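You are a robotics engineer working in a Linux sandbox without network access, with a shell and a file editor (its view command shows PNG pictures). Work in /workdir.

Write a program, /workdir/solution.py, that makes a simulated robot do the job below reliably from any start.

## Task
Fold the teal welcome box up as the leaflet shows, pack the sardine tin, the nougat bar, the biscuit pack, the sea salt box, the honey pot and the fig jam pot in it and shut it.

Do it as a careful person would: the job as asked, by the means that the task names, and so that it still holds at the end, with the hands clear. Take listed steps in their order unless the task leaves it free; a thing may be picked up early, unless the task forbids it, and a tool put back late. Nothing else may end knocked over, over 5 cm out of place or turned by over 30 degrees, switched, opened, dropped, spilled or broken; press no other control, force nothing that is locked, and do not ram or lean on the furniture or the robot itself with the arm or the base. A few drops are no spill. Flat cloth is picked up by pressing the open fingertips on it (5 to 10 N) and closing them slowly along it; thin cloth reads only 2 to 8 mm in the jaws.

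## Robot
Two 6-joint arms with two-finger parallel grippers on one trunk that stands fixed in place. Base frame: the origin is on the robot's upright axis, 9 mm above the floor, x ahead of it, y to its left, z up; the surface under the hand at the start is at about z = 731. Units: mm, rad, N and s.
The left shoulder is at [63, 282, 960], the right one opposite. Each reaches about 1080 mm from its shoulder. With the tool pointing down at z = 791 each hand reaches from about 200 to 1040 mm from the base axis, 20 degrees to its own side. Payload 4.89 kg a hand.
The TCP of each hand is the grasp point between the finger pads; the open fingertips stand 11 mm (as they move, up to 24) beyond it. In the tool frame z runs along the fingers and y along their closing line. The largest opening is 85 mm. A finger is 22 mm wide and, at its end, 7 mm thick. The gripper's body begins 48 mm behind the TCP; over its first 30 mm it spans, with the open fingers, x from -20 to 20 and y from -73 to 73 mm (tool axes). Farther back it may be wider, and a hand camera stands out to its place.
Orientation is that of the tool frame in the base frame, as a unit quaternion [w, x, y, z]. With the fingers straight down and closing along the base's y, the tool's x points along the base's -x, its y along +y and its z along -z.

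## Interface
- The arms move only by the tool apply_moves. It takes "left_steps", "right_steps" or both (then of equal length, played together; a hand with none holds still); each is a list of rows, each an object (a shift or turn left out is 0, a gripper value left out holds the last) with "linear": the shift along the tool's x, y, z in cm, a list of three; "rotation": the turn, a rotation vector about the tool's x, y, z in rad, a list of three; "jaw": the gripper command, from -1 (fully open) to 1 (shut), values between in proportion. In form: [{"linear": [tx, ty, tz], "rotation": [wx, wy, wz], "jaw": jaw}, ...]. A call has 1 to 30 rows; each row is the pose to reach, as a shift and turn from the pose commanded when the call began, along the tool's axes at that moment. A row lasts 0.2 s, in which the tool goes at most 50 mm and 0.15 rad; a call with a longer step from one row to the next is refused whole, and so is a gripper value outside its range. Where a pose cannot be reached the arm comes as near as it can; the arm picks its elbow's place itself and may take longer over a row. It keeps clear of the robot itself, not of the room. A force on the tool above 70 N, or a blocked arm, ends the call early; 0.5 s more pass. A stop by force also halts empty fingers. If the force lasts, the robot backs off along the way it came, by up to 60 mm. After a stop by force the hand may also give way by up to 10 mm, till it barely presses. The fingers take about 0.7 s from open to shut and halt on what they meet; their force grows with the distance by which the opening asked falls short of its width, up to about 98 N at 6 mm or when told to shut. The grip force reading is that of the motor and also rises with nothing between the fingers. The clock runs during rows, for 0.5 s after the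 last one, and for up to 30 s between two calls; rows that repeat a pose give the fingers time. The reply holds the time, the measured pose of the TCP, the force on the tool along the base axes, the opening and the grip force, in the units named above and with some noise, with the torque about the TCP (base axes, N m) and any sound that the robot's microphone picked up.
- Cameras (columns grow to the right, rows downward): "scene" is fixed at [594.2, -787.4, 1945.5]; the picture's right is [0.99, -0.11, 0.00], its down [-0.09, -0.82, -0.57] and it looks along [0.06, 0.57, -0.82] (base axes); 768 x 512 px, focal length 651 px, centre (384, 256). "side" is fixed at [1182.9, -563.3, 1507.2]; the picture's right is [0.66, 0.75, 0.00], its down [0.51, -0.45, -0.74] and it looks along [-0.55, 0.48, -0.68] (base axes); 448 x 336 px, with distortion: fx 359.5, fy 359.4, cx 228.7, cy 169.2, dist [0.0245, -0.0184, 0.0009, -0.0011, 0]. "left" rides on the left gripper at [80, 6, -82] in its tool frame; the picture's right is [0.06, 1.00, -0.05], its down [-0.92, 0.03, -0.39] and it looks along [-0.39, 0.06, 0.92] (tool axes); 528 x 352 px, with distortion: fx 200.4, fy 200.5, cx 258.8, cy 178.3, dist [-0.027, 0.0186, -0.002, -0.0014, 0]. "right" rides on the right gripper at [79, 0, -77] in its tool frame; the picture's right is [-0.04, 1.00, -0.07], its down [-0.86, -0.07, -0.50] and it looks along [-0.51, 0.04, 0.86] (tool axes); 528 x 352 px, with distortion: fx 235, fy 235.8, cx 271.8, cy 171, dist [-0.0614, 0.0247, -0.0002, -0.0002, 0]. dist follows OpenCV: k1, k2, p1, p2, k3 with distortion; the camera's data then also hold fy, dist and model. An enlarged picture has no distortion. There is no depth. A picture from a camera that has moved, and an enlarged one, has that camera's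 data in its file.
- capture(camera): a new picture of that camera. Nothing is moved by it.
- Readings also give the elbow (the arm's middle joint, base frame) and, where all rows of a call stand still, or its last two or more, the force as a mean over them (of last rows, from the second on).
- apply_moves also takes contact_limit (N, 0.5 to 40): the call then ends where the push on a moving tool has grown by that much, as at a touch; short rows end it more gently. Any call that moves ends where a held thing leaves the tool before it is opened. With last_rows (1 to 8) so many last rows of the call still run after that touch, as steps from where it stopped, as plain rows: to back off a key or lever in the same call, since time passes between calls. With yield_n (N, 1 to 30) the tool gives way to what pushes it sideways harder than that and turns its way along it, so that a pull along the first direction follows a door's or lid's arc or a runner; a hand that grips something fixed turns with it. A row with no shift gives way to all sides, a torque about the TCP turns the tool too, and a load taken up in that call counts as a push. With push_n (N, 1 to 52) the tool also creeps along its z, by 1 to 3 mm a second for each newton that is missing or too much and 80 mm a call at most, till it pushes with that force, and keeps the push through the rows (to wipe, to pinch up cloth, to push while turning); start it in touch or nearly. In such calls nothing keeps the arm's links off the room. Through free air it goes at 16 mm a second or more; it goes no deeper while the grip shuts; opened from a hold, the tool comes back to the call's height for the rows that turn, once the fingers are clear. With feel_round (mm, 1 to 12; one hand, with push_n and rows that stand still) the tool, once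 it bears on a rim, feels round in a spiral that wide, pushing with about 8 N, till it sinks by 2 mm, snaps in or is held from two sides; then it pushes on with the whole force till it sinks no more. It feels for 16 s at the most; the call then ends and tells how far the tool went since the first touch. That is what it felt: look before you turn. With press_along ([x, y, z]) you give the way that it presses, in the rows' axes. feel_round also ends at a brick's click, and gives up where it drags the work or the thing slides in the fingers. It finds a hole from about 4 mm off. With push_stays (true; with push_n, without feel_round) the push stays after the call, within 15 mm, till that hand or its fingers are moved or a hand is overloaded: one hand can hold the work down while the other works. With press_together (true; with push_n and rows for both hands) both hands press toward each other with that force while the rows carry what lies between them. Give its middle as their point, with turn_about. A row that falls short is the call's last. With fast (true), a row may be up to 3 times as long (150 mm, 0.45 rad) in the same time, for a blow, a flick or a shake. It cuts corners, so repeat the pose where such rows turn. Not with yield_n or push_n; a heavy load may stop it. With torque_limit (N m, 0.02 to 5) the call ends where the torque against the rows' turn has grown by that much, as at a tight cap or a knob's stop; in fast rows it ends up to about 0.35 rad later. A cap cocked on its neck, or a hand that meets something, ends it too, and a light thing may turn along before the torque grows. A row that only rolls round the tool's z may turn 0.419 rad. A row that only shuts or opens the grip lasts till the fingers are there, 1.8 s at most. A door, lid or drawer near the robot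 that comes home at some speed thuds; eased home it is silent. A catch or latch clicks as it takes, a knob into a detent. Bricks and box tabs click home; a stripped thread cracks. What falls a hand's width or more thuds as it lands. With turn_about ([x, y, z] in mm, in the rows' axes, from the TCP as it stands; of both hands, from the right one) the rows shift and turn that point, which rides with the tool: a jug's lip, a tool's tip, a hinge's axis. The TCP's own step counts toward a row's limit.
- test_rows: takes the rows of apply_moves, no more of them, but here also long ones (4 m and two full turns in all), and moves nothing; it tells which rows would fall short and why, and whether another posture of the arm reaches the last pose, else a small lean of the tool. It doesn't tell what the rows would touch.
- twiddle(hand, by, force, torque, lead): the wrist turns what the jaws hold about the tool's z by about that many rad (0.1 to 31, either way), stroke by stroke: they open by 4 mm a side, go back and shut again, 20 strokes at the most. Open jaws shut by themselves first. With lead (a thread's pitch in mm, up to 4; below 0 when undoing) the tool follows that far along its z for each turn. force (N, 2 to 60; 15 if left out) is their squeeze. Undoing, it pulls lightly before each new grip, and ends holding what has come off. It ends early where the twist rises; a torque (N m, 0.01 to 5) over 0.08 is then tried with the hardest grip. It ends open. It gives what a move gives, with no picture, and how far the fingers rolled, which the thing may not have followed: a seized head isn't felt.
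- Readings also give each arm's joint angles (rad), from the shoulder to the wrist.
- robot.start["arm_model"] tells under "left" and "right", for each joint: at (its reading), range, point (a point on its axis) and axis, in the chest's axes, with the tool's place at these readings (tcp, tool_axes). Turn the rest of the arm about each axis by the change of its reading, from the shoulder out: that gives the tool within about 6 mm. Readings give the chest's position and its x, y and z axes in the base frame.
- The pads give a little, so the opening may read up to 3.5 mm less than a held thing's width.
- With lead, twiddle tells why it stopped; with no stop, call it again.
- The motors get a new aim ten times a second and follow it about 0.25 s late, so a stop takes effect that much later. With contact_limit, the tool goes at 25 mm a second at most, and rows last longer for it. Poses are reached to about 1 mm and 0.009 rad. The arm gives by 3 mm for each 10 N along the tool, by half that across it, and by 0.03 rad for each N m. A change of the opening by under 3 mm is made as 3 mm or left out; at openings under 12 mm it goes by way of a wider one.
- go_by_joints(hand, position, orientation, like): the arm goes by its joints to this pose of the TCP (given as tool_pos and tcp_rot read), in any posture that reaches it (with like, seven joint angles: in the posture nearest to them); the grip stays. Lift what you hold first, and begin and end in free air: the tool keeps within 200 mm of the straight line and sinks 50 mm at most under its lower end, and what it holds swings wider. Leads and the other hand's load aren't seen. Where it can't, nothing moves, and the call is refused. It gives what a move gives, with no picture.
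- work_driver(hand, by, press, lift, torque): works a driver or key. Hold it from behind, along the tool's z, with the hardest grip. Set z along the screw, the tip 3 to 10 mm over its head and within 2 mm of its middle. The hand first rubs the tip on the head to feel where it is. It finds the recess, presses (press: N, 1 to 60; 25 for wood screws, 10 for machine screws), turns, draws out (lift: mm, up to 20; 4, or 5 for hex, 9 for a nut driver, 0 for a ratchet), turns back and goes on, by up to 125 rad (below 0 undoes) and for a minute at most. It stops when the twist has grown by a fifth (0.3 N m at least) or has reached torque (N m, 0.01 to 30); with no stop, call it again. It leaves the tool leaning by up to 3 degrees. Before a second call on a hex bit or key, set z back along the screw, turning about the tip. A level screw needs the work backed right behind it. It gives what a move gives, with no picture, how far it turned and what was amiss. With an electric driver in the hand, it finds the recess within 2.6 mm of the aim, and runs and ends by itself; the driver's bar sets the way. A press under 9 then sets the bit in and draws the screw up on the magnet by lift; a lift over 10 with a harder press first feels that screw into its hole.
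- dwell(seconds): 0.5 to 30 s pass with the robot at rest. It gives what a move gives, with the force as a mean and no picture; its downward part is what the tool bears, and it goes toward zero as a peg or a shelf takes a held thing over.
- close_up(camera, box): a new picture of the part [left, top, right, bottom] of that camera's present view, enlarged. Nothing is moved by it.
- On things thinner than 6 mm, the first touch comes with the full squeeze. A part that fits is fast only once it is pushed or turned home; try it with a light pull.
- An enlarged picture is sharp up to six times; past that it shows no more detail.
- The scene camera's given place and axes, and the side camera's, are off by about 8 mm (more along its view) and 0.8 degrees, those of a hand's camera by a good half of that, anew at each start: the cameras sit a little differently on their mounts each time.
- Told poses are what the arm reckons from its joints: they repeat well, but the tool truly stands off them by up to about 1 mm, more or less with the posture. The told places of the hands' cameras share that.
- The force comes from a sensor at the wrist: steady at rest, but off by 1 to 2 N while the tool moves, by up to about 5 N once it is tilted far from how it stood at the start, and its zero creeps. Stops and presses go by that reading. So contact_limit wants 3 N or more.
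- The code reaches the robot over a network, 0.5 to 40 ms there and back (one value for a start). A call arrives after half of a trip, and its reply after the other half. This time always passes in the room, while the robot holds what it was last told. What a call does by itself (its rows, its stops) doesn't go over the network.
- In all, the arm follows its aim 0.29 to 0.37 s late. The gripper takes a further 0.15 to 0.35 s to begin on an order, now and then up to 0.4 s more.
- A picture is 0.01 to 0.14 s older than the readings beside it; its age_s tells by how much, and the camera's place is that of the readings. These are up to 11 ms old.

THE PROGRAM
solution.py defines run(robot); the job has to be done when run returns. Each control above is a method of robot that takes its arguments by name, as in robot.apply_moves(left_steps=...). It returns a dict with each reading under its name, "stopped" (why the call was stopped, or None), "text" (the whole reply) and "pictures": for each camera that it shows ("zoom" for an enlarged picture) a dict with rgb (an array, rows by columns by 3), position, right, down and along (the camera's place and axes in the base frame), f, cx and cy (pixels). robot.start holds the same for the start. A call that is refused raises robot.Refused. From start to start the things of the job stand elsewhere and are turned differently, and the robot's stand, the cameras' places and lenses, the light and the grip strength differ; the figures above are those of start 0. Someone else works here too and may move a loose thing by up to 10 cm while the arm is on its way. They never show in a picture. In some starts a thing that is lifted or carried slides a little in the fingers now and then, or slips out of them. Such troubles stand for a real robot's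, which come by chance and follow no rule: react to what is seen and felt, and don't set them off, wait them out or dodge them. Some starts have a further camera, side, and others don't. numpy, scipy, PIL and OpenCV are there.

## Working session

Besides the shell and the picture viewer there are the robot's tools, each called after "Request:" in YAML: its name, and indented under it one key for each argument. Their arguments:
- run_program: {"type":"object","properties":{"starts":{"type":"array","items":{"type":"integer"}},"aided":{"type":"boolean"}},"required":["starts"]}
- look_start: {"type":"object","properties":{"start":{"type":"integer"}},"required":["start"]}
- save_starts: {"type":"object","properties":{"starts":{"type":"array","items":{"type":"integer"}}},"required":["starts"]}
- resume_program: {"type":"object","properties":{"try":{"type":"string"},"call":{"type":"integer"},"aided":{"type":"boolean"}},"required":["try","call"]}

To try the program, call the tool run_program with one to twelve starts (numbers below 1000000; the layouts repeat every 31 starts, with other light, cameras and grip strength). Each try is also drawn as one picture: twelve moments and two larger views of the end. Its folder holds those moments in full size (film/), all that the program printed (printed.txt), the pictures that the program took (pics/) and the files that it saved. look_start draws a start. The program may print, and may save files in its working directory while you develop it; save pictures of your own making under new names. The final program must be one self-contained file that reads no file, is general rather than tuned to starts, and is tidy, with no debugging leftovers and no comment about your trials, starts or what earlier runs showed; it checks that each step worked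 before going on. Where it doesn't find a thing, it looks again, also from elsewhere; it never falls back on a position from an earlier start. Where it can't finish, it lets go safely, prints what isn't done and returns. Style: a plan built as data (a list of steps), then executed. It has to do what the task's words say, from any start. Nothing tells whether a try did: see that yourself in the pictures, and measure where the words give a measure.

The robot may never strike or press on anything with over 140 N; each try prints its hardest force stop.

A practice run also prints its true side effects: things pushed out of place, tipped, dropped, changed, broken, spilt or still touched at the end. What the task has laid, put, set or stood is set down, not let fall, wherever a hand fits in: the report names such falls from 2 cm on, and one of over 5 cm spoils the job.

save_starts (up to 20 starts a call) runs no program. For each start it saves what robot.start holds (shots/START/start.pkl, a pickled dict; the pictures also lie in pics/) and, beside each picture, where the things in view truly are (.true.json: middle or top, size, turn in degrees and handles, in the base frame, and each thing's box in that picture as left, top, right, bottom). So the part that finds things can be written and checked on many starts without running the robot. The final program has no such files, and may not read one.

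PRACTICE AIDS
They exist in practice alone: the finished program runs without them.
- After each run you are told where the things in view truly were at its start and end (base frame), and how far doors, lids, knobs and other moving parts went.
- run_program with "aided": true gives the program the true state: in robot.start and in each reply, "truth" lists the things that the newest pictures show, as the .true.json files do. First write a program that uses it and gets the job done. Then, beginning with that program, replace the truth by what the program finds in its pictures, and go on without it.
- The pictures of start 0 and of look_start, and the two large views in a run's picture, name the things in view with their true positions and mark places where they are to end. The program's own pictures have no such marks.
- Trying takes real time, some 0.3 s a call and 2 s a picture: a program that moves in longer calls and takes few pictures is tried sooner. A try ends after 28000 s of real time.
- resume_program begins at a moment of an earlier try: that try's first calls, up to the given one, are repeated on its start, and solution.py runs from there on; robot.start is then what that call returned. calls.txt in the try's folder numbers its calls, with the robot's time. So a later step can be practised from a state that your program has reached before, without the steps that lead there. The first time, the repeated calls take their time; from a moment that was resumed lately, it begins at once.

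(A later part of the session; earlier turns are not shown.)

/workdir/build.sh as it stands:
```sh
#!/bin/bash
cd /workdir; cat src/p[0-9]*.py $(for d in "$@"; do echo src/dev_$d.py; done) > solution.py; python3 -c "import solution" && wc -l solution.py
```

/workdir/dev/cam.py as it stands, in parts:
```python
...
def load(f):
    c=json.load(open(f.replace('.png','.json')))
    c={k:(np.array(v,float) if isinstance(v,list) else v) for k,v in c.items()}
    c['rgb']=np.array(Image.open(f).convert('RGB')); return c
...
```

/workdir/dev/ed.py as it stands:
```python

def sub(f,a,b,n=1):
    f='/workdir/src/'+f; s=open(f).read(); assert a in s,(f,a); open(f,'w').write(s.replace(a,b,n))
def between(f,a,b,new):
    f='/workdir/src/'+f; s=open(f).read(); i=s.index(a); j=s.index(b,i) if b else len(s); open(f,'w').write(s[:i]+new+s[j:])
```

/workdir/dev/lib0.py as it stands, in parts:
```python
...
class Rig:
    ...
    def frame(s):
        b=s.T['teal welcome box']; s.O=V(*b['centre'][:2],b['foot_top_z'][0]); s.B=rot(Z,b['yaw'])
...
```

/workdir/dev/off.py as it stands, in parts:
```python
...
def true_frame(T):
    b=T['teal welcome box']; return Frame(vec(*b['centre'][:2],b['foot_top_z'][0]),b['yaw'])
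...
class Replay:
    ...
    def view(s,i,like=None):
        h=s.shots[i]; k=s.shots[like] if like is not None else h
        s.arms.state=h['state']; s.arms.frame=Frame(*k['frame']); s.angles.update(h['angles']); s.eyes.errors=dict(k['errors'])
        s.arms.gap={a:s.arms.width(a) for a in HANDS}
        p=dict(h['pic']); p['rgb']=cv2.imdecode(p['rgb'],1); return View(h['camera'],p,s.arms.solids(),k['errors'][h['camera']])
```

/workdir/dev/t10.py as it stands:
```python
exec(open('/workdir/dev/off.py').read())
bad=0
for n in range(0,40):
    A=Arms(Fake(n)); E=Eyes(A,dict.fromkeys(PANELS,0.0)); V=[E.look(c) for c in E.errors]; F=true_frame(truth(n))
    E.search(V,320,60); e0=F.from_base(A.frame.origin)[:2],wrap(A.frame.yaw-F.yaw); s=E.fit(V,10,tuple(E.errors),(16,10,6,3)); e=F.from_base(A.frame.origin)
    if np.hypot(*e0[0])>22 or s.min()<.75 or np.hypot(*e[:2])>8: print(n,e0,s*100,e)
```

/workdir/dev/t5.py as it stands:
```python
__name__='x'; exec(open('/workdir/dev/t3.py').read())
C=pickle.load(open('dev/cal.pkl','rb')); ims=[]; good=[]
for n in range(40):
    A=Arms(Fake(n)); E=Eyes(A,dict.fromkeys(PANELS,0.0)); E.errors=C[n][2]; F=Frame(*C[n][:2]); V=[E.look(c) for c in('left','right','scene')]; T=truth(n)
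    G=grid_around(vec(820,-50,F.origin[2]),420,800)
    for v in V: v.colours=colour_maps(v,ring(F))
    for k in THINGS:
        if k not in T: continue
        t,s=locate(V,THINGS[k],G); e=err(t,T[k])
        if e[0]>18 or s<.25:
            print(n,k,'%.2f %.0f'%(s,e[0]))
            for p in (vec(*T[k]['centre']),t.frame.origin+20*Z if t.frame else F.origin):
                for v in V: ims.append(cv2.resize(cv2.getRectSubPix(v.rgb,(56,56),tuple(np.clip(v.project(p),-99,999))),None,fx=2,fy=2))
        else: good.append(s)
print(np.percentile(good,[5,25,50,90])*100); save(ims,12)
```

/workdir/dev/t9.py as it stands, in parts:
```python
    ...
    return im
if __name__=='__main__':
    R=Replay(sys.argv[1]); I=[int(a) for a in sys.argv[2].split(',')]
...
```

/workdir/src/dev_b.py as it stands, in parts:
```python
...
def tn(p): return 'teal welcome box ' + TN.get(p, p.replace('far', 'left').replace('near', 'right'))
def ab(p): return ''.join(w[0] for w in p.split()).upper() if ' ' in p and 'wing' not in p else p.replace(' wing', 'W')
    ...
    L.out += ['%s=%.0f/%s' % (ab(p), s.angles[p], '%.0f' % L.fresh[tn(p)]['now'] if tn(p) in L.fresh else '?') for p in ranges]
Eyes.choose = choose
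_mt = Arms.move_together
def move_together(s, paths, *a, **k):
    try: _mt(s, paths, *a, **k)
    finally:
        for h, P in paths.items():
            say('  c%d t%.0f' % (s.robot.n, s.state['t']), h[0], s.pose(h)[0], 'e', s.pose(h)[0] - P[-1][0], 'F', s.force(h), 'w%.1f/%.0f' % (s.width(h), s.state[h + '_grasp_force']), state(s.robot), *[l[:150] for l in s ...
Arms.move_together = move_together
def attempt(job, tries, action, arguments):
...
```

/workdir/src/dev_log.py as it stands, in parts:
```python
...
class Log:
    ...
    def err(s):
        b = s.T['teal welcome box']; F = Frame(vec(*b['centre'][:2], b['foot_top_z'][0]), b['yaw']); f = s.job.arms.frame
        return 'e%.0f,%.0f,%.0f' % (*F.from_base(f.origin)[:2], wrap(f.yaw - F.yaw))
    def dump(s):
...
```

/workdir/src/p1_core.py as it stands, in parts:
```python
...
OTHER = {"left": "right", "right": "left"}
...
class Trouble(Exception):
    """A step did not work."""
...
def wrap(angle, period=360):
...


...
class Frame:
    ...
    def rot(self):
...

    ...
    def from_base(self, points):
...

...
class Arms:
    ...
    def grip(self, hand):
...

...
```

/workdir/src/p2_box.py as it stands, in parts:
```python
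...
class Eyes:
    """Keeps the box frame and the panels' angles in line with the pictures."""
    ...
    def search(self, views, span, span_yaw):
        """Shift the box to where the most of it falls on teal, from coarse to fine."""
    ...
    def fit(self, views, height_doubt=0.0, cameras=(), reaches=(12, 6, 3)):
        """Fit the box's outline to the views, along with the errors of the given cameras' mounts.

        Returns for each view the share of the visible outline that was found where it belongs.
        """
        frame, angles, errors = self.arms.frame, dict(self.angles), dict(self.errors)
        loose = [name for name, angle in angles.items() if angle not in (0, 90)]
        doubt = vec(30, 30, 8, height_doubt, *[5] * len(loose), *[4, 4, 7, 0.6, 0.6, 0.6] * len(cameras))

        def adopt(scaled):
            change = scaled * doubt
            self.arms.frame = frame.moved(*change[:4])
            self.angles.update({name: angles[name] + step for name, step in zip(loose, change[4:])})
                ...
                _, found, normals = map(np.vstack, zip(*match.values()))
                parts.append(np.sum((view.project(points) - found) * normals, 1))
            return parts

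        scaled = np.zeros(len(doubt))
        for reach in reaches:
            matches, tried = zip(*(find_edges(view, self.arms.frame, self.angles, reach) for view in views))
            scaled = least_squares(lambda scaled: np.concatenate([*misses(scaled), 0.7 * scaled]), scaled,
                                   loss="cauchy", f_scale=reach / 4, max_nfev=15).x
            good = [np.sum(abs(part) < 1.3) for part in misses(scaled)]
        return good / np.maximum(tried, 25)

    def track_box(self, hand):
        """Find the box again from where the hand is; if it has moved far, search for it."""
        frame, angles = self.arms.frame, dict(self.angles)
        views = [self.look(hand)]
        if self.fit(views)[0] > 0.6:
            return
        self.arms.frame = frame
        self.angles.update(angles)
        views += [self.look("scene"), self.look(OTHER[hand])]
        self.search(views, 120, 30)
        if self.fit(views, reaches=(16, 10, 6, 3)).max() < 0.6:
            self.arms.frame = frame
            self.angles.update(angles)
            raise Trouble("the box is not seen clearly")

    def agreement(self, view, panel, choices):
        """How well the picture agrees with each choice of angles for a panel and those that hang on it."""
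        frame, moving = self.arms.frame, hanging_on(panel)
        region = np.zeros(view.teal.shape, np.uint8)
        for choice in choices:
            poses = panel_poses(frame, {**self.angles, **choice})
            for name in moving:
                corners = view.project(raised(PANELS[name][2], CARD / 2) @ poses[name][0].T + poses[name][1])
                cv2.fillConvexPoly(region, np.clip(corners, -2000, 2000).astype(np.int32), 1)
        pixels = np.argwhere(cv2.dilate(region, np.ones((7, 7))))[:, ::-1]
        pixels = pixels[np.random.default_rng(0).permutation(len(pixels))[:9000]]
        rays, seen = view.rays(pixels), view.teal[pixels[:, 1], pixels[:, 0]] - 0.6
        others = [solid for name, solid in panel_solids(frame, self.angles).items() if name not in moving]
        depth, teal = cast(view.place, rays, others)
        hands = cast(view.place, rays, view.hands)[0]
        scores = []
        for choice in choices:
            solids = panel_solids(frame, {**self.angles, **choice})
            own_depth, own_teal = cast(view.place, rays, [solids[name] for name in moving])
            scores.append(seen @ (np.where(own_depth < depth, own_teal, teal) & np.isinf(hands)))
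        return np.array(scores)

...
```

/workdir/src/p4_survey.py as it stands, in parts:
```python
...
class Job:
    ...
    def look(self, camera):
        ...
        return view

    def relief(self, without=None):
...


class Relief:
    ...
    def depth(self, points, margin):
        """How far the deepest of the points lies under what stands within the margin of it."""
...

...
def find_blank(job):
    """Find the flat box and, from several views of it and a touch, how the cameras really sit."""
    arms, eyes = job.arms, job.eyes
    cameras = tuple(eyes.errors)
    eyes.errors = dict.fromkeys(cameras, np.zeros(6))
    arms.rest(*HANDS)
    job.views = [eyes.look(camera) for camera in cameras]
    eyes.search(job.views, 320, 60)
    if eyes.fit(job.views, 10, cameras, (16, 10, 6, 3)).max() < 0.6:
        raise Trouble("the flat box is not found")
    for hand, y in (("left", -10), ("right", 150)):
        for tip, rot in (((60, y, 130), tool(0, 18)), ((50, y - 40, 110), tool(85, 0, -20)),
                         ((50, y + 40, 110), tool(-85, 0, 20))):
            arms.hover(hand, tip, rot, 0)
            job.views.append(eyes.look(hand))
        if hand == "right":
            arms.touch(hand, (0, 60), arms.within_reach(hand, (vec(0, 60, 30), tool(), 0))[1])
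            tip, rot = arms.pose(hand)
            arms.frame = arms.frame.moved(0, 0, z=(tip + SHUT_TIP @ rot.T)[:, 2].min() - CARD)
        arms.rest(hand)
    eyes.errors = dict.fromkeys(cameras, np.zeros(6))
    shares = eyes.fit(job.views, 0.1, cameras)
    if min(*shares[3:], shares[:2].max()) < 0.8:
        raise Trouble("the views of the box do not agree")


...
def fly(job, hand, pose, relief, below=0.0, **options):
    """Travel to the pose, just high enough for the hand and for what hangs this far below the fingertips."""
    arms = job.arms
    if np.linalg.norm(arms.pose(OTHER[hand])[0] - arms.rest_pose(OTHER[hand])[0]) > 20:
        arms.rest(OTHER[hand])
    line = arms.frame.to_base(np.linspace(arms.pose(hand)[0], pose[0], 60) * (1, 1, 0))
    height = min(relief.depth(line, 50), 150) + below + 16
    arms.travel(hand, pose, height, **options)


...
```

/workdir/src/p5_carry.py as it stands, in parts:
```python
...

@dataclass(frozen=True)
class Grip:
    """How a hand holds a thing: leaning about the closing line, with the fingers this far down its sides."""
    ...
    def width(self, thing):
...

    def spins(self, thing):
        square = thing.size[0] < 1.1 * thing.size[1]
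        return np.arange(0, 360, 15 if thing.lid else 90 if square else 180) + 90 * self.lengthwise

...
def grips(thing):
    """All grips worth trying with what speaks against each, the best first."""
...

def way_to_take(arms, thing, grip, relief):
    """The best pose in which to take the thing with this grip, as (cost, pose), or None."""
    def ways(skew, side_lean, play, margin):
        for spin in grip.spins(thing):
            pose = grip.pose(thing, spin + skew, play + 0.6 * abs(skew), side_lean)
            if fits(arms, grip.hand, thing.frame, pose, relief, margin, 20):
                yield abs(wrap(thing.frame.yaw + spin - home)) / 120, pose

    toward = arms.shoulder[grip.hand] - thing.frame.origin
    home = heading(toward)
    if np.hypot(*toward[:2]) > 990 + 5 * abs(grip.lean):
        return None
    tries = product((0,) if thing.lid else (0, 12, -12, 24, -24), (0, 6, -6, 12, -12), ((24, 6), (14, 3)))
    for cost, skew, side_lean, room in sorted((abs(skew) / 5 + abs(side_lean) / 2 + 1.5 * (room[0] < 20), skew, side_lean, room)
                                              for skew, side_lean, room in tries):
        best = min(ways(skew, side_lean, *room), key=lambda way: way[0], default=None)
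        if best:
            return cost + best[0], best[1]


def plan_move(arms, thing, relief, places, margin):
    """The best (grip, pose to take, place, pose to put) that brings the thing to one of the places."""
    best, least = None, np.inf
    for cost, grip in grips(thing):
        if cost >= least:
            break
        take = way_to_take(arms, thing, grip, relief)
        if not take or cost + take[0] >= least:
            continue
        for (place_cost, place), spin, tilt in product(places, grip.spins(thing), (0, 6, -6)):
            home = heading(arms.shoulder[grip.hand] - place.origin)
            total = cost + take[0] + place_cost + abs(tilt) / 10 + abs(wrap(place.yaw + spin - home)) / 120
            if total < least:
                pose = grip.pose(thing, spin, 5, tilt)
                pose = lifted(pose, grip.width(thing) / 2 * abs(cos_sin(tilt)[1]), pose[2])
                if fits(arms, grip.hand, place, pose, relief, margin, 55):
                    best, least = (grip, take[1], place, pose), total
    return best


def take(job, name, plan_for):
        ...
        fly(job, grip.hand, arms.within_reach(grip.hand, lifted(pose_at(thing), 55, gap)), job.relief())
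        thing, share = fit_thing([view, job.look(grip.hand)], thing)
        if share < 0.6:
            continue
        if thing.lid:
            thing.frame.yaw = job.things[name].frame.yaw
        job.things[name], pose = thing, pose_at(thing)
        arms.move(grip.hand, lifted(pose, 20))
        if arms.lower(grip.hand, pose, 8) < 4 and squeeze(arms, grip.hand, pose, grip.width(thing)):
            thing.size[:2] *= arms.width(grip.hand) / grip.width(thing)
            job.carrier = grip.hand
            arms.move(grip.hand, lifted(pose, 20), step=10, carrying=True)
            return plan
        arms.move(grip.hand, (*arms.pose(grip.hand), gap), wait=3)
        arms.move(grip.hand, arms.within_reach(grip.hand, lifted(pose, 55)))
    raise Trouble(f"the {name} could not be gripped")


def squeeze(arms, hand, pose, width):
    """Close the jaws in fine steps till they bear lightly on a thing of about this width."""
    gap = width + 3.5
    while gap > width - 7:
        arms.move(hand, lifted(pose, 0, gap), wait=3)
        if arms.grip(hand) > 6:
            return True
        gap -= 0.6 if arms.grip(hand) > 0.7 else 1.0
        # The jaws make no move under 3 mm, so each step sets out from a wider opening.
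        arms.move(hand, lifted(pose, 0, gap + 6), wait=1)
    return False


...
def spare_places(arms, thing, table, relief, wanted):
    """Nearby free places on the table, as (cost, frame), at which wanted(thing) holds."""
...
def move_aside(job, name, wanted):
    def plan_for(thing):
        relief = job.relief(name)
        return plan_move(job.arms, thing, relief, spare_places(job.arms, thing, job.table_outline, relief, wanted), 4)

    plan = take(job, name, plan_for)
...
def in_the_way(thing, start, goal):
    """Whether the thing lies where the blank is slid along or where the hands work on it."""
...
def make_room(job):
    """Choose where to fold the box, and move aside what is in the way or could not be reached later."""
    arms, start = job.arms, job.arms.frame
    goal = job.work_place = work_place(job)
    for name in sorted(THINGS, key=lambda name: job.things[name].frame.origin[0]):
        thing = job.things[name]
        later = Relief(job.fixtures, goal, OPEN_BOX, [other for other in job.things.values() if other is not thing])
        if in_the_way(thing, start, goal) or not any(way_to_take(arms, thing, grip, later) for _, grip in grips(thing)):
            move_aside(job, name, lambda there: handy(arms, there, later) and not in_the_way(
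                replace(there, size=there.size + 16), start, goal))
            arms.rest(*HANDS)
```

```bash
cd /workdir; cat > /tmp/e2.py <<'E'
exec(open('/workdir/dev/ed.py').read())
sub('p2_box.py','''        Returns for each view the share of the visible outline that was found where it belongs.
''','''        Returns for each view how many points of the outline were found where they belong, and of how many.
''')
sub('p2_box.py','''                                   loss="cauchy", f_scale=reach / 4, max_nfev=15).x
''','''                                   bounds=(-4, 4), loss="cauchy", f_scale=reach / 4, max_nfev=15).x
''')
sub('p2_box.py','return good / np.maximum(tried, 25)','return np.array(good), np.maximum(tried, 20)')
between('p2_box.py','        if self.fit(views)[0] > 0.6:','    def agreement','''        for span in (0, 120, 360):
            self.search(views, span, 30)
            found, tried = self.fit(views, reaches=(16, 10, 6, 3) if span else (12, 6, 3))
            self.angles.update(angles)
            if found.sum() > 0.6 * tried.sum():
                return
            self.arms.frame = frame
            views[1:] = self.look("scene"), self.look(OTHER[hand])
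        raise Trouble("the box is not seen clearly")

''')
sub('p4_survey.py','if eyes.fit(job.views, 10, cameras, (16, 10, 6, 3)).max() < 0.6:','if np.divide(*eyes.fit(job.views, 10, cameras, (16, 10, 6, 3))).max() < 0.6:')
sub('p4_survey.py','shares = eyes.fit(job.views, 0.1, cameras)','shares = np.divide(*eyes.fit(job.views, 0.1, cameras))')
sub('p4_survey.py','height = min(relief.depth(line, 50), 150) + below + 16','height = min(1.06 * relief.depth(line, 50), 175) + below + 16')
E
python3 /tmp/e2.py
cat > dev/t13.py <<'E'
import sys; sys.path.insert(0,'/workdir/dev')
from off import *
from multiprocessing import Pool
def go(d):
    R=Replay(d); S=R.shots; out=[]; A=None
    for i,h in enumerate(S[:-1]):
        if h['tag'].startswith('pack') and A is None: A=dict(h['angles'])
        if h['tag'].startswith(('find_b','map')) or h['camera']=='scene' or S[i-1]['camera']=='scene' and S[i-1]['tag']==h['tag']: continue
        three=S[i+1]['camera']=='scene' and i+2<len(S) and S[i+2]['tag']==h['tag'] and S[i+2]['camera']==OTHER[h['camera']]
        if not(three or abs(S[i+1]['frame'][1]-h['frame'][1])>1e-9): continue
        V=[R.view(k,i) for k in range(i,i+1+2*three)]; a0=A if h['tag'].startswith(('pack','shut')) else h['angles']; R.angles.update(a0); F=true_frame(S[i+2*three]['T'])
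        e=lambda:'e%.0f,%.0f,%.0f'%(*F.from_base(R.arms.frame.origin)[:2],wrap(R.arms.frame.yaw-F.yaw))
        f0=R.arms.frame; s='%d %s:'%(i,h['tag'][:9].replace(' ','_'))
        for span in (0,120,360):
            W=V if span else V[:1]; R.eyes.search(W,span,30); g,t=R.eyes.fit(W,reaches=(16,10,6,3) if span else (12,6,3)); R.angles.update(a0)
            s+=' '+'+'.join('%d/%d'%x for x in zip(g,t))+' '+e()
            if g.sum()>.6*t.sum() or not three: break
            R.arms.frame=f0
        out.append(s)
    return d+' '+' | '.join(out)
if __name__=='__main__':
    for s in Pool(4).map(go,sys.argv[1:]): print(s)
E
OMP_NUM_THREADS=1 python3 dev/t13.py 056_start0 056_start1 056_start24; grep -n "fit(" dev/t10.py dev/t5.py dev/dry*
```

```text
056_start0 11 fold_side: 94/105 e0,-2,0 | 12 fold_side: 95/106 e-0,-2,0 | 15 draw_clos: 116/128 e-0,-2,0 | 17 fold_side: 90/101 e1,-2,0 | 18 fold_side: 93/104 e1,-2,-1 | 27 roll_fron: 68/114 e1,17,0 118/154+110/249+18/77 e-0,11,0 120/154+103/247+17/77 e-0,11,0 | 30 roll_fron: 176/196 e1,-3,0 | 32 fold_ear_: 120/121 e0,-0,0 | 33 fold_ear_: 110/111 e1,-0,0 | 45 fold_flap: 101/122 e-0,-2,0 | 46 fold_flap: 88/110 e-1,-1,-0 | 52 pack_sard: 37/58 e1,-2,-0 | 56 pack_sard: 34/48 e-0,-2,-0 | 61 pack_noug: 32/66 e-1,-0,-0 31/64+190/258+156/165 e-0,-1,-0 | 68 pack_bisc: 108/112 e-0,-1,-0 | 73 pack_sea_: 119/123 e-0,-1,-0 | 78 pack_hone: 61/85 e-0,-2,-0 | 83 pack_fig_: 1/90 e41,294,10 12/64+16/245+44/213 e5,183,21 60/64+84/199+235/262 e0,-1,-0 | 88 pack_fig_: 11/220 e1,292,-5 23/193+74/290+55/209 e-2,177,1 33/56+182/235+107/129 e-0,1,-1 | 92 pack_fig_: 0/105 e42,276,13 12/98+29/246+13/187 e-38,200,33 9/99+28/244+13/189 e-39,200,33 | 97 pack_fig_: 2/195 e65,303,47 22/182+54/260+44/214 e-1,176,1 30/53+132/196+112/136 e1,1,-0 | 101 pack_fig_: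 0/104 e41,275,15 8/91+34/235+14/190 e-44,197,34 10/79+19/196+25/167 e-108,145,47 | 106 pack_fig_: 0/105 e43,276,16 10/93+21/240+15/198 e-46,204,40 9/90+28/238+12/192 e-44,199,34
056_start1 15 fold_side: 86/94 e1,-1,-0 | 16 fold_side: 87/95 e1,-1,-0 | 19 draw_clos: 100/112 e-0,-0,0 | 21 fold_side: 120/121 e-0,1,0 | 22 fold_side: 120/121 e-0,1,0 | 25 fold_ear_: 105/116 e0,-0,0 | 26 fold_ear_: 106/118 e-0,-1,0 | 34 fold_ear_: 119/119 e-1,0,0 | 35 fold_ear_: 110/110 e-1,0,0 | 49 fold_flap: 106/115 e-1,-0,1 | 50 fold_flap: 84/95 e-1,-0,0 | 56 pack_sard: 41/77 e-3,-1,0 31/75+158/198+240/256 e-0,-1,0 | 63 pack_noug: 33/64 e-1,0,1 9/47+76/227+35/107 e-4,88,3 7/44+78/227+34/107 e-4,89,3 | 73 pack_noug: 36/73 e-2,-0,0 33/72+153/205+235/251 e-0,-0,0 | 80 pack_bisc: 91/110 e-0,-0,1 | 85 pack_sea_: 116/133 e-0,-0,0 | 90 pack_hone: 82/88 e0,1,1 | 95 pack_fig_: 66/109 e1,-1,0 | 98 shut_lid_: 109/116 e-1,-3,0
056_start24 17 fold_side: 79/90 e1,0,0 | 18 fold_side: 80/93 e1,1,0 | 21 draw_clos: 96/108 e2,-0,0 | 23 fold_side: 78/90 e1,-0,0 | 24 fold_side: 79/91 e1,-0,0 | 34 fold_ear_: 120/120 e-0,-1,-1 | 35 fold_ear_: 114/115 e-1,-1,-1 | 48 fold_flap: 94/96 e1,-1,0 | 49 fold_flap: 83/105 e1,-1,-0 | 55 pack_sard: 32/62 e-1,-0,-0 31/60+230/265+206/208 e1,-0,0 | 64 pack_noug: 25/42 e-0,0,-0 25/46+254/281+172/189 e0,0,0 | 71 pack_bisc: 91/99 e1,0,0 | 76 pack_sea_: 104/136 e1,-0,-0 | 81 pack_hone: 55/67 e-1,-0,0 | 86 pack_fig_: 67/96 e2,1,0 | 91 shut_lid_: 87/101 e-1,-2,-0 | 94 push_back: 98/172 e1,-1,0 87/148+203/240+144/151 e2,-1,0
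dev/t10.py:5:    E.search(V,320,60); e0=F.from_base(A.frame.origin)[:2],wrap(A.frame.yaw-F.yaw); s=E.fit(V,10,tuple(E.errors),(16,10,6,3)); e=F.from_base(A.frame.origin)
```

```bash
cd /workdir; cat > /tmp/e3.py <<'E'
exec(open('/workdir/dev/ed.py').read())
between('p2_box.py','        views = [self.look(hand)]\n        for span','    def agreement','''        views = []
        for cameras, span in (((hand,), 0), (("scene", OTHER[hand]), 0), ((), 120), ((), 360)):
            views += map(self.look, cameras)
            self.search(views, span, 30)
            found, tried = self.fit(views, reaches=(16, 10, 6, 3) if span else (12, 6, 3))
            self.angles.update(angles)
            if found.sum() > 0.6 * tried.sum():
                return
            self.arms.frame = frame
        raise Trouble("the box is not seen clearly")

''')
E
python3 /tmp/e3.py; sed -i 's/s=E.fit(V,10,tuple(E.errors),(16,10,6,3))/s=np.divide(*E.fit(V,10,tuple(E.errors),(16,10,6,3)))/' dev/t10.py; sed -i 's/for span in (0,120,360):/for n,span in enumerate((0,0,120,360)):/; s/W=V if span else/W=V if n else/' dev/t13.py
OMP_NUM_THREADS=1 python3 dev/t13.py 056_start1 | tr '|' '\n' | grep "+"; python3 dev/t8.py 056_start0:53; sed -n '/STEP pack sardine/,/STEP pack nougat/p' runs/056_start0/full.txt | cut -c1-90 | sed -n 9,18p
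```

```text
 56 pack_sard: 41/77 e-3,-1,0 31/75+158/198+241/256 e-0,-1,0 
 63 pack_noug: 33/64 e-1,0,1 32/59+175/205+145/149 e-0,0,0 
 73 pack_noug: 36/73 e-2,-0,0 32/71+144/189+235/250 e-0,-0,0 
056_start0:53 sardine tin [85.0, 49.0, 23.0] like 0.74 sure 0.60 [-1.3  1.1  0. ] truthfit share 0.90 free 1.00 [88.  51.9 22.1]
  c246 t475 l [-42.2 -30.2  73.2] e [-0.6  0.2 -0.4] F [-0.1  0.1 -0.5] w61.6/77 FW90 WT81
  c248 t476 l [-42.2 -30.3  74. ] e [-0.6  0.1  0.4] F [ 0.1 -0.2 -0.6] w61.6/78 FW90 WT81
  c249 t480 l [-41.8 -30.2  18.4] e [-0.1  0.1  0.8] F [0.4 0.6 0.9] w61.3/77 FW90 WT81 IW
  c250 t481 l [-41.3 -30.1  18.1] e [ 0.4  0.1 -0.3] F [0.1 0.1 0.5] w66.9/0 FW90 WT81 IW9
  c251 t483 l [-41.5 -29.9  72.8] e [0.3 0.3 0.2] F [-0.2 -0.  -0.3] w66.9/0 FW90 WT81 IW9
  c252 t486 l [-50.  -23.  182.9] e [ 0.5 -0.8 -0.3] F [ 0.1  0.3 -0.1] w84.8/0 FW90 WT81 
  c254 t488 l [-51.3 -20.8 183. ] e [ 0.2  0.9 -0.2] F [0.2 0.  0.3] w84.8/0 FW90 WT81 IW9
  c256 t492 l [-42.7 -29.8  69.2] e [-0.   0.2  0.6] F [-0.2  0.4  0. ] w66.1/0 FW90 WT81 
  c258 t493 l [-41.8 -30.6  33.8] e [ 0.1 -0.2  0.2] F [-0.2  0.3  0.4] w66.1/0 FW90 WT81 
  c259 t495 l [-41.8 -30.8  13.6] e [ 0.2 -0.4  0. ] F [-0.3  0.6 -0.1] w66.1/0 FW90 WT81 
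```

View /workdir/pics/a.png

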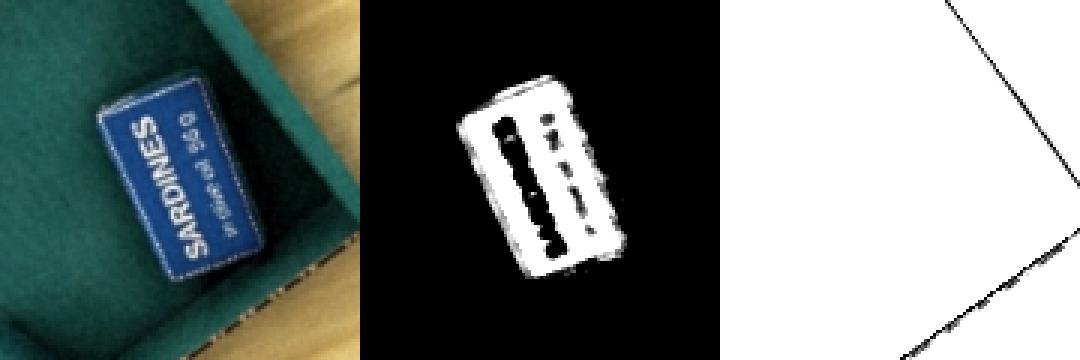

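```bash
cd /workdir; sed -n '/STEP pack sardine/,/STEP pack nougat/p' runs/056_start0/full.txt | cut -c1-85 | sed -n 1,9p;  python3 dev/show.py 056_start0 "pack sard" 3 0:3; python3 - <<'E'
import pickle
L=pickle.load(open('/workdir/runs/056_start0/log.pkl','rb'))['shots']
for i in (50,51,52): print({k:L[i]['T']['sardine tin'][k] for k in ('centre','yaw','size','tilt')})
E
```

```text
STEP pack sardine tin after call 236
  c237 t454 r [335.5 443.7 348.7] e [ 0.4  0.3 -1.3] F [-0.4 -0.  -0.8] w0.0/78 FW90 
  c238 t458 l [ -38.5 -242.6  181.4] e [-0.4 -0.1  1.2] F [0.4 0.4 0.3] w84.8/0 FW90 
  c240 t465 l [ -26.5 -248.9   67.5] e [-0.   0.5 -0.5] F [-0.3  1.2 -0.5] w77.6/0 FW
  c242 t466 l [ -27.4 -249.4   33. ] e [-0.2 -0.4 -0. ] F [-0.   1.2 -0.2] w77.6/0 FW
  c243 t467 l [ -27.3 -249.1   13. ] e [-0.1 -0.1 -0. ] F [ 0.1  1.1 -0.2] w77.6/0 FW
  c244 t469 l [ -27.7 -248.7   12.4] e [-0.5  0.3 -0.6] F [-0.2  1.2 -0.4] w61.6/78 F
  c245 t470 l [ -27.2 -248.5   33. ] e [-0.   0.4 -0. ] F [-0.1  0.6 -1.8] w61.6/78 F
  c246 t475 l [-42.2 -30.2  73.2] e [-0.6  0.2 -0.4] F [-0.1  0.1 -0.5] w61.6/77 FW90
50 left pack sardine tin WT81 FW90 LFE90 IW98 RFE90 LS90 BOX
51 left pack sardine tin WT81 FW90 LFE90 IW98 RFE90 LS90 BOX
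52 left pack sardine tin WT81 LFE90 IW98 LS90 FW90 LBE86 RFE90 RS90 BOX
{'centre': [670.0, 377.0, 743.0], 'yaw': -80.0, 'size': [85.0, 49.0, 23.0], 'tilt': 0}
{'centre': [670.0, 377.0, 743.0], 'yaw': -80.0, 'size': [85.0, 49.0, 23.0], 'tilt': 0}
{'centre': [768.0, 181.0, 804.0], 'yaw': -177.0, 'size': [85.0, 49.0, 23.0], 'tilt': 5}
```

View /workdir/pics/a.png

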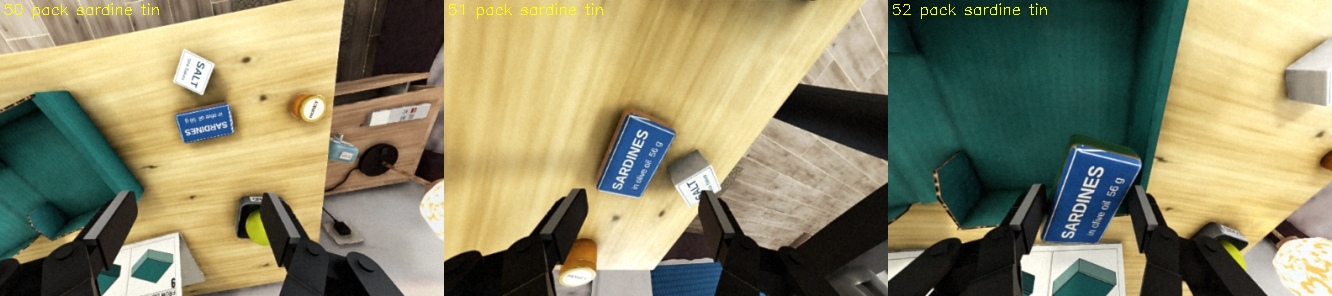

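```bash
cd /workdir; cat dev/dry.sh; cat dev/dry.py 2>/dev/null || ls dev; grep -n "skew" src/*.py
```

```text
cd /workdir; export OMP_NUM_THREADS=1; python3 dev/dry.py $(seq 0 15) > /tmp/d1.txt 2>&1 & python3 dev/dry.py $(seq 16 30) > /tmp/d2.txt 2>&1; wait; cat /tmp/d1.txt /tmp/d2.txt
exec(open('/workdir/dev/off.py').read())
from scipy.spatial import cKDTree
C=pickle.load(open('/workdir/dev/cal.pkl','rb'))
class Mock:
    Refused=KeyError
    def __init__(s,n): s.start=Fake(n).start; s.st=dict(s.start); s.t=0; s.notes={}; s.tag=''
    def capture(s,camera): return s.start
    def note(s,k,v):
        k=s.tag+':'+k; s.notes[k]=max(s.notes.get(k,(-1e9,'')),(v,''.join(str(j.arms.frame.from_base(s.cur[h][0]+22*s.cur[h][1][:,2]).round().astype(int).tolist()).replace(' ','') for h in HANDS if k.split(':')[1][0] in ('h',h[0]))))
    def apply_moves(s,left_steps=None,right_steps=None,**o):
        A=j.arms; st=dict(s.st); S={'left':left_steps,'right':right_steps}; n=len(left_steps or right_steps); assert 1<=n<=30; s.t+=0.2*n+0.5
        base={h:A.tcp(h) for h in HANDS}; s.cur=cur=dict(base)
        for i in range(n):
            for h in HANDS:
                if S[h]:
                    r=S[h][i]; p=base[h][0]+base[h][1]@vec(*r['linear'])*10; R=base[h][1]@Rotation.from_rotvec(r['rotation']).as_matrix()
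                    assert np.linalg.norm(p-cur[h][0])<50.01 and Rotation.from_matrix(cur[h][1].T@R).magnitude()<.1501
                    cur[h]=p,R
                    if 'jaw' in r: st[h+'_width']=(1-r['jaw'])*42.5
                    _,sr,roll=A.posture(h,p,R)
                    if sr>ARM_SPAN+4: s.note(h[0]+'far',sr-ARM_SPAN)
                    if abs(roll)>170: s.note(h[0]+'roll',abs(roll))
            P={h:hand_points(round(st[h+'_width']))[::3]@cur[h][1].T+cur[h][0]+tip_length(st[h+'_width'])*cur[h][1][:,2] for h in HANDS}
            if np.linalg.norm(cur['left'][0]-cur['right'][0])<300:
                d=cKDTree(P['left']).query(P['right'],distance_upper_bound=21)[0].min()
                if d<12: s.note('hands',-d)
            if s.rel:
                for h in HANDS:
                    Q=P[h][P[h][:,2]>A.frame.origin[2]+4]
                    if S[h] and s.rel.depth(Q,0)>0: s.note(h[0]+'hit',s.rel.depth(Q,0))
        for h in HANDS:
            x,y,z,w=Rotation.from_matrix(cur[h][1]).as_quat(); st[h+'_tool_pos']=cur[h][0]; st[h+'_tcp_rot']=[w,x,y,z]
        if s.tag.startswith(('take_lid','fold_flap')): st['right_width']=max(st['right_width'],3)
        st['left_grasp_force']=st['right_grasp_force']=9; st['stopped']=None; st['text']='heard: click, click' if s.tag.startswith('roll') else ''; s.st=st; return st
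def touch(self,hand,place,rot): self.travel(hand,against(vec(*place,3),Z,rot)); return self.force(hand)-50*Z
Arms.touch=touch
Eyes.track_box=lambda *a,**k:None
Eyes.look=lambda s,c,look=Eyes.look:look(s,c) if not j.views else j.views[0]
def choose(s,view,panel,ranges): s.angles.update({k:{'lid':91 if 'shut' in R.tag else 8,'back wall':25,'front wall':43,'flap':90 if 'shut' in R.tag else 58}.get(k,88) for k in ranges})
Eyes.choose=choose
def squeeze(arms,hand,pose,width): arms.move(hand,lifted(pose,0,width)); return True
_fit,_fn=fit_thing,find_near
for n in map(int,sys.argv[1:]):
    R=Mock(n); R.rel=None; j=Job(R); j.eyes.errors=C[n][2]; j.arms.frame=Frame(*C[n][:2]); j.views=[j.eyes.look(c) for c in j.eyes.errors]; T=truth(n%31)
    def find_near(job,name,p,*a): job.things[name]=replace(THINGS[name],frame=Frame(vec(*T[name]['centre'][:2],j.arms.frame.origin[2]),T[name]['yaw'])); return True
    fit_thing=_fit; import os
    if not os.path.exists(f'/tmp/map{n}.pkl'): map_table(j); pickle.dump((j.things,j.fixtures,j.table_outline,j.table_points),open(f'/tmp/map{n}.pkl','wb'))
    j.things,j.fixtures,j.table_outline,j.table_points=pickle.load(open(f'/tmp/map{n}.pkl','rb')); j.arms.rest(*HANDS); j.look=lambda c:j.views[0]
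    def find_near(job,name,p,*a): return look_at(job,p+20*Z)
    fit_thing=lambda v,t:(replace(t,size=t.size.copy()),1)
    exec(open('/workdir/dev/dry_extra.py').read())
    try:
        for _,_,action,*a in PLAN[2:]:
            R.tag=action.__name__+''.join(' '+str(x) for x in a[:1])
            R.rel=Relief(j.fixtures,j.arms.frame,None,[t for t in j.things.values() if action.__name__ not in ('pack','make_room','shut_lid')]); action(j,*a)
        withdraw(j)
    except Trouble as e: print('FAIL',R.tag,e)
    print(n,'t%d'%R.t,'; '.join('%s%.0f%s'%(k,*v) for k,v in R.notes.items()),flush=True)
src/p5_carry.py:47:    def ways(skew, side_lean, play, margin):
src/p5_carry.py:49:            pose = grip.pose(thing, spin + skew, play + 0.6 * abs(skew), side_lean)
src/p5_carry.py:58:    for cost, skew, side_lean, room in sorted((abs(skew) / 5 + abs(side_lean) / 2 + 1.5 * (room[0] < 20), skew, side_lean, room)
src/p5_carry.py:59:                                              for skew, side_lean, room in tries):
src/p5_carry.py:60:        best = min(ways(skew, side_lean, *room), key=lambda way: way[0], default=None)
```

```bash
cd /workdir; cat > /tmp/e4.py <<'E'
exec(open('/workdir/dev/ed.py').read())
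f='p5_carry.py'
sub(f,'''@dataclass(frozen=True)
class Grip''','''SKEWS = 0, 12, -12, 24, -24  # of the jaws against a thing's faces, to get past its neighbours


@dataclass(frozen=True)
class Grip''')
sub(f,'''    def spins(self''','''    def span(self, thing, rot):
        """How wide the thing is between jaws that are turned this way."""
        square = np.hypot(*rot[:2, 1]) if thing.lid else abs(rot[:2, 1]).max()
        return self.width(thing) + 0.6 * np.degrees(np.arccos(min(square, 1)))

    def spins(self''')
sub(f,'def way_to_take(arms, thing, grip, relief):','def way_to_take(arms, thing, grip, relief, skews):')
sub(f,'play + 0.6 * abs(skew), side_lean)','play + 0.6 * abs(skew) + 0.2 * abs(side_lean), side_lean)')
sub(f,'else (0, 12, -12, 24, -24), (0, 6','else skews, (0, 6')
sub(f,'def plan_move(arms, thing, relief, places, margin):','def plan_move(arms, thing, relief, places, margin, skews=(0,)):')
sub(f,'take = way_to_take(arms, thing, grip, relief)','take = way_to_take(arms, thing, grip, relief, skews)')
sub(f,'''        return plan_move(job.arms, thing, relief, spare_places(job.arms, thing, job.table_outline, relief, wanted), 4)
''','''        places = spare_places(job.arms, thing, job.table_outline, relief, wanted)
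        return plan_move(job.arms, thing, relief, places, 4, SKEWS)
''')
sub(f,'''        if in_the_way(thing, start, goal) or not any(way_to_take(arms, thing, grip, later) for _, grip in grips(thing)):
''','''        reached = any(way_to_take(arms, thing, grip, later, SKEWS) for _, grip in grips(thing))
        if in_the_way(thing, start, goal) or not reached:
''')
sub(f,'''squeeze(arms, grip.hand, pose, grip.width(thing)):
            thing.size[:2] *= arms.width(grip.hand) / grip.width(thing)
''','''squeeze(arms, grip.hand, pose, grip.span(thing, rot)):
            thing.size[:2] *= np.clip(arms.width(grip.hand) / grip.width(thing), 0.95, 1.03)
''')
sub(f,'''    """Close the jaws in fine steps till they bear lightly on a thing of about this width."""
    gap = width + 3.5
    while gap > width - 7:''','''    """Close the jaws in fine steps till they bear lightly on a thing of this width or somewhat less."""
    gap = width + 3.5
    while gap > 0.6 * width:''')
E
python3 /tmp/e4.py; cat dev/dry_extra.py; sed -i 's/^def squeeze.*/def squeeze(arms,hand,pose,width): arms.move(hand,lifted(pose,0,width)); R.notes[R.tag[:9]+":grip"+str(len(R.notes))]=(width,"") if not R.tag.startswith("pack") or any(k.startswith(R.tag[:9]+":grip") for k in R.notes) else None; return True/; s/for k,v in R.notes.items())/for k,v in R.notes.items() if v)/' dev/dry.py; time bash dev/dry.sh 2>&1 | sed 's/make_room:grip[0-9]/MR/g' | cut -c1-200
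```

```text
0 t514 fold_wing far wing:hands-3[-132,146,197][0,113,199]; fold_wing near wing:hands-2[132,146,204][0,113,199]; pack sard:grip350
1 t522 MR40; fold_wing far wing:hands-1[-131,146,184][1,113,199]; fold_wing near wing:hands-1[133,146,177][1,113,199]
2 t512 fold_wing far wing:hands-1[-131,146,184][1,113,199]; fold_wing near wing:hands-1[133,146,177][1,113,199]
3 t483 fold_wing far wing:hands-3[-132,146,197][0,113,199]; fold_wing near wing:hands-2[132,146,204][0,113,199]
4 t489 fold_wing far wing:hands-3[-132,146,197][0,113,199]; fold_wing near wing:hands-2[132,146,204][0,113,199]
5 t497 fold_wing far wing:hands-2[-131,146,197][1,113,199]; fold_wing near wing:hands-1[133,146,178][1,113,199]
6 t482 MR47; fold_wing far wing:hands-3[-132,146,197][0,113,199]; fold_wing near wing:hands-2[132,146,204][0,113,199]
7 t508 MR46; fold_wing far wing:hands-3[-132,146,197][0,113,199]; fold_wing near wing:hands-2[132,146,204][0,113,199]
FAIL fold_ear near front ear the near front ear does not stay in
8 t114 
FAIL fold_ear near front ear the near front ear does not stay in
9 t123 
FAIL fold_ear near back ear the near back ear does not stay in
10 t228 MR33
11 t492 fold_wing far wing:hands-3[-132,146,197][0,113,199]; fold_wing near wing:hands-2[132,146,204][0,113,199]
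12 t490 fold_wing far wing:hands-1[-132,131,176][1,113,199]; fold_wing near wing:hands-1[133,146,197][1,113,199]
FAIL fold_ear near front ear the near front ear does not stay in
13 t113 
14 t490 fold_wing far wing:hands-3[-132,146,197][0,113,199]; fold_wing near wing:hands-2[132,146,204][0,113,199]
15 t510 MR42; fold_wing far wing:hands-3[-132,146,197][0,113,199]; fold_wing near wing:hands-2[132,146,204][0,113,199]
16 t528 MR45; fold_wing far wing:hands-1[-132,131,176][1,113,199]; fold_wing near wing:hands-1[133,146,197][1,113,199]
17 t491 fold_wing far wing:hands-3[-132,146,197][0,113,199]; fold_wing near wing:hands-2[132,146,204][0,113,199]
FAIL fold_ear far front ear the far front ear does not stay in
18 t102 
FAIL push_back the lid has come open
19 t519 fold_wing far wing:hands-1[-131,146,184][1,113,199]; fold_wing near wing:hands-1[133,146,177][1,113,199]; push_back:lhit29[64,0,6]
20 t509 fold_wing far wing:hands-3[-132,146,197][0,113,199]; fold_wing near wing:hands-2[132,146,204][0,113,199]
21 t492 fold_wing far wing:hands-1[-132,131,176][1,113,199]; fold_wing near wing:hands-1[133,146,197][1,113,199]
22 t533 MR32; fold_wing far wing:hands-1[-131,146,184][1,113,199]; fold_wing near wing:hands-1[133,146,177][1,113,199]
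23 t510 MR42; fold_wing far wing:hands-3[-132,146,197][0,113,199]; fold_wing near wing:hands-2[132,146,204][0,113,199]
FAIL push_back the lid has come open
24 t529 MR42; fold_wing far wing:hands-3[-132,146,197][0,113,199]; fold_wing near wing:hands-2[132,146,204][0,113,199]; push_back:lhit22[82,0,6]
25 t491 MR47; fold_wing far wing:hands-3[-132,146,197][0,113,199]; fold_wing near wing:hands-2[132,146,204][0,113,199]
26 t493 fold_wing far wing:hands-3[-132,146,197][0,113,199]; fold_wing near wing:hands-2[132,146,204][0,113,199]
27 t522 MR45; fold_wing far wing:hands-1[-131,146,184][1,113,199]; fold_wing near wing:hands-1[133,146,177][1,113,199]
28 t507 MR42; fold_wing far wing:hands-3[-132,146,197][0,113,199]; fold_wing near wing:hands-2[132,146,204][0,113,199]
29 t522 MR45; fold_wing far wing:hands-1[-131,146,184][1,113,199]; fold_wing near wing:hands-1[133,146,177][1,113,199]
30 t497 fold_wing far wing:hands-1[-132,131,176][1,113,199]; fold_wing near wing:hands-1[133,146,197][1,113,199]
real	5m2.341s
user	9m1.549s
sys	0m2.172s
```

```bash
cd /workdir
sed -i 's/^Eyes.choose=choose/Eyes.choose=choose\ndef ma(s,h,p): choose(s,0,p,[p]); return s.angles[p]\nEyes.measure_angle=ma/; s/91 if .shut. in R.tag/91 if R.tag[:4] in ("shut","push")/; s/90 if .shut. in R.tag/90 if R.tag[:4] in ("shut","push")/' dev/dry.py
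python3 - <<'E'
exec(open('/workdir/dev/ed.py').read())
sub('dev_b.py','''Eyes.choose = choose
''','''Eyes.choose = choose
_ma = Eyes.measure_angle
def measure_angle(s, hand, p):
    L = s.arms.robot; n = len(L.out); a = _ma(s, hand, p)
    if len(L.out) == n: L.out += ['%s~%.0f/%s' % (ab(p), a, '%.0f' % L.fresh[tn(p)]['now'] if tn(p) in L.fresh else '?')]
    return a
Eyes.measure_angle = measure_angle
''')
E
./build.sh log b
```

```text
1975 solution.py
```

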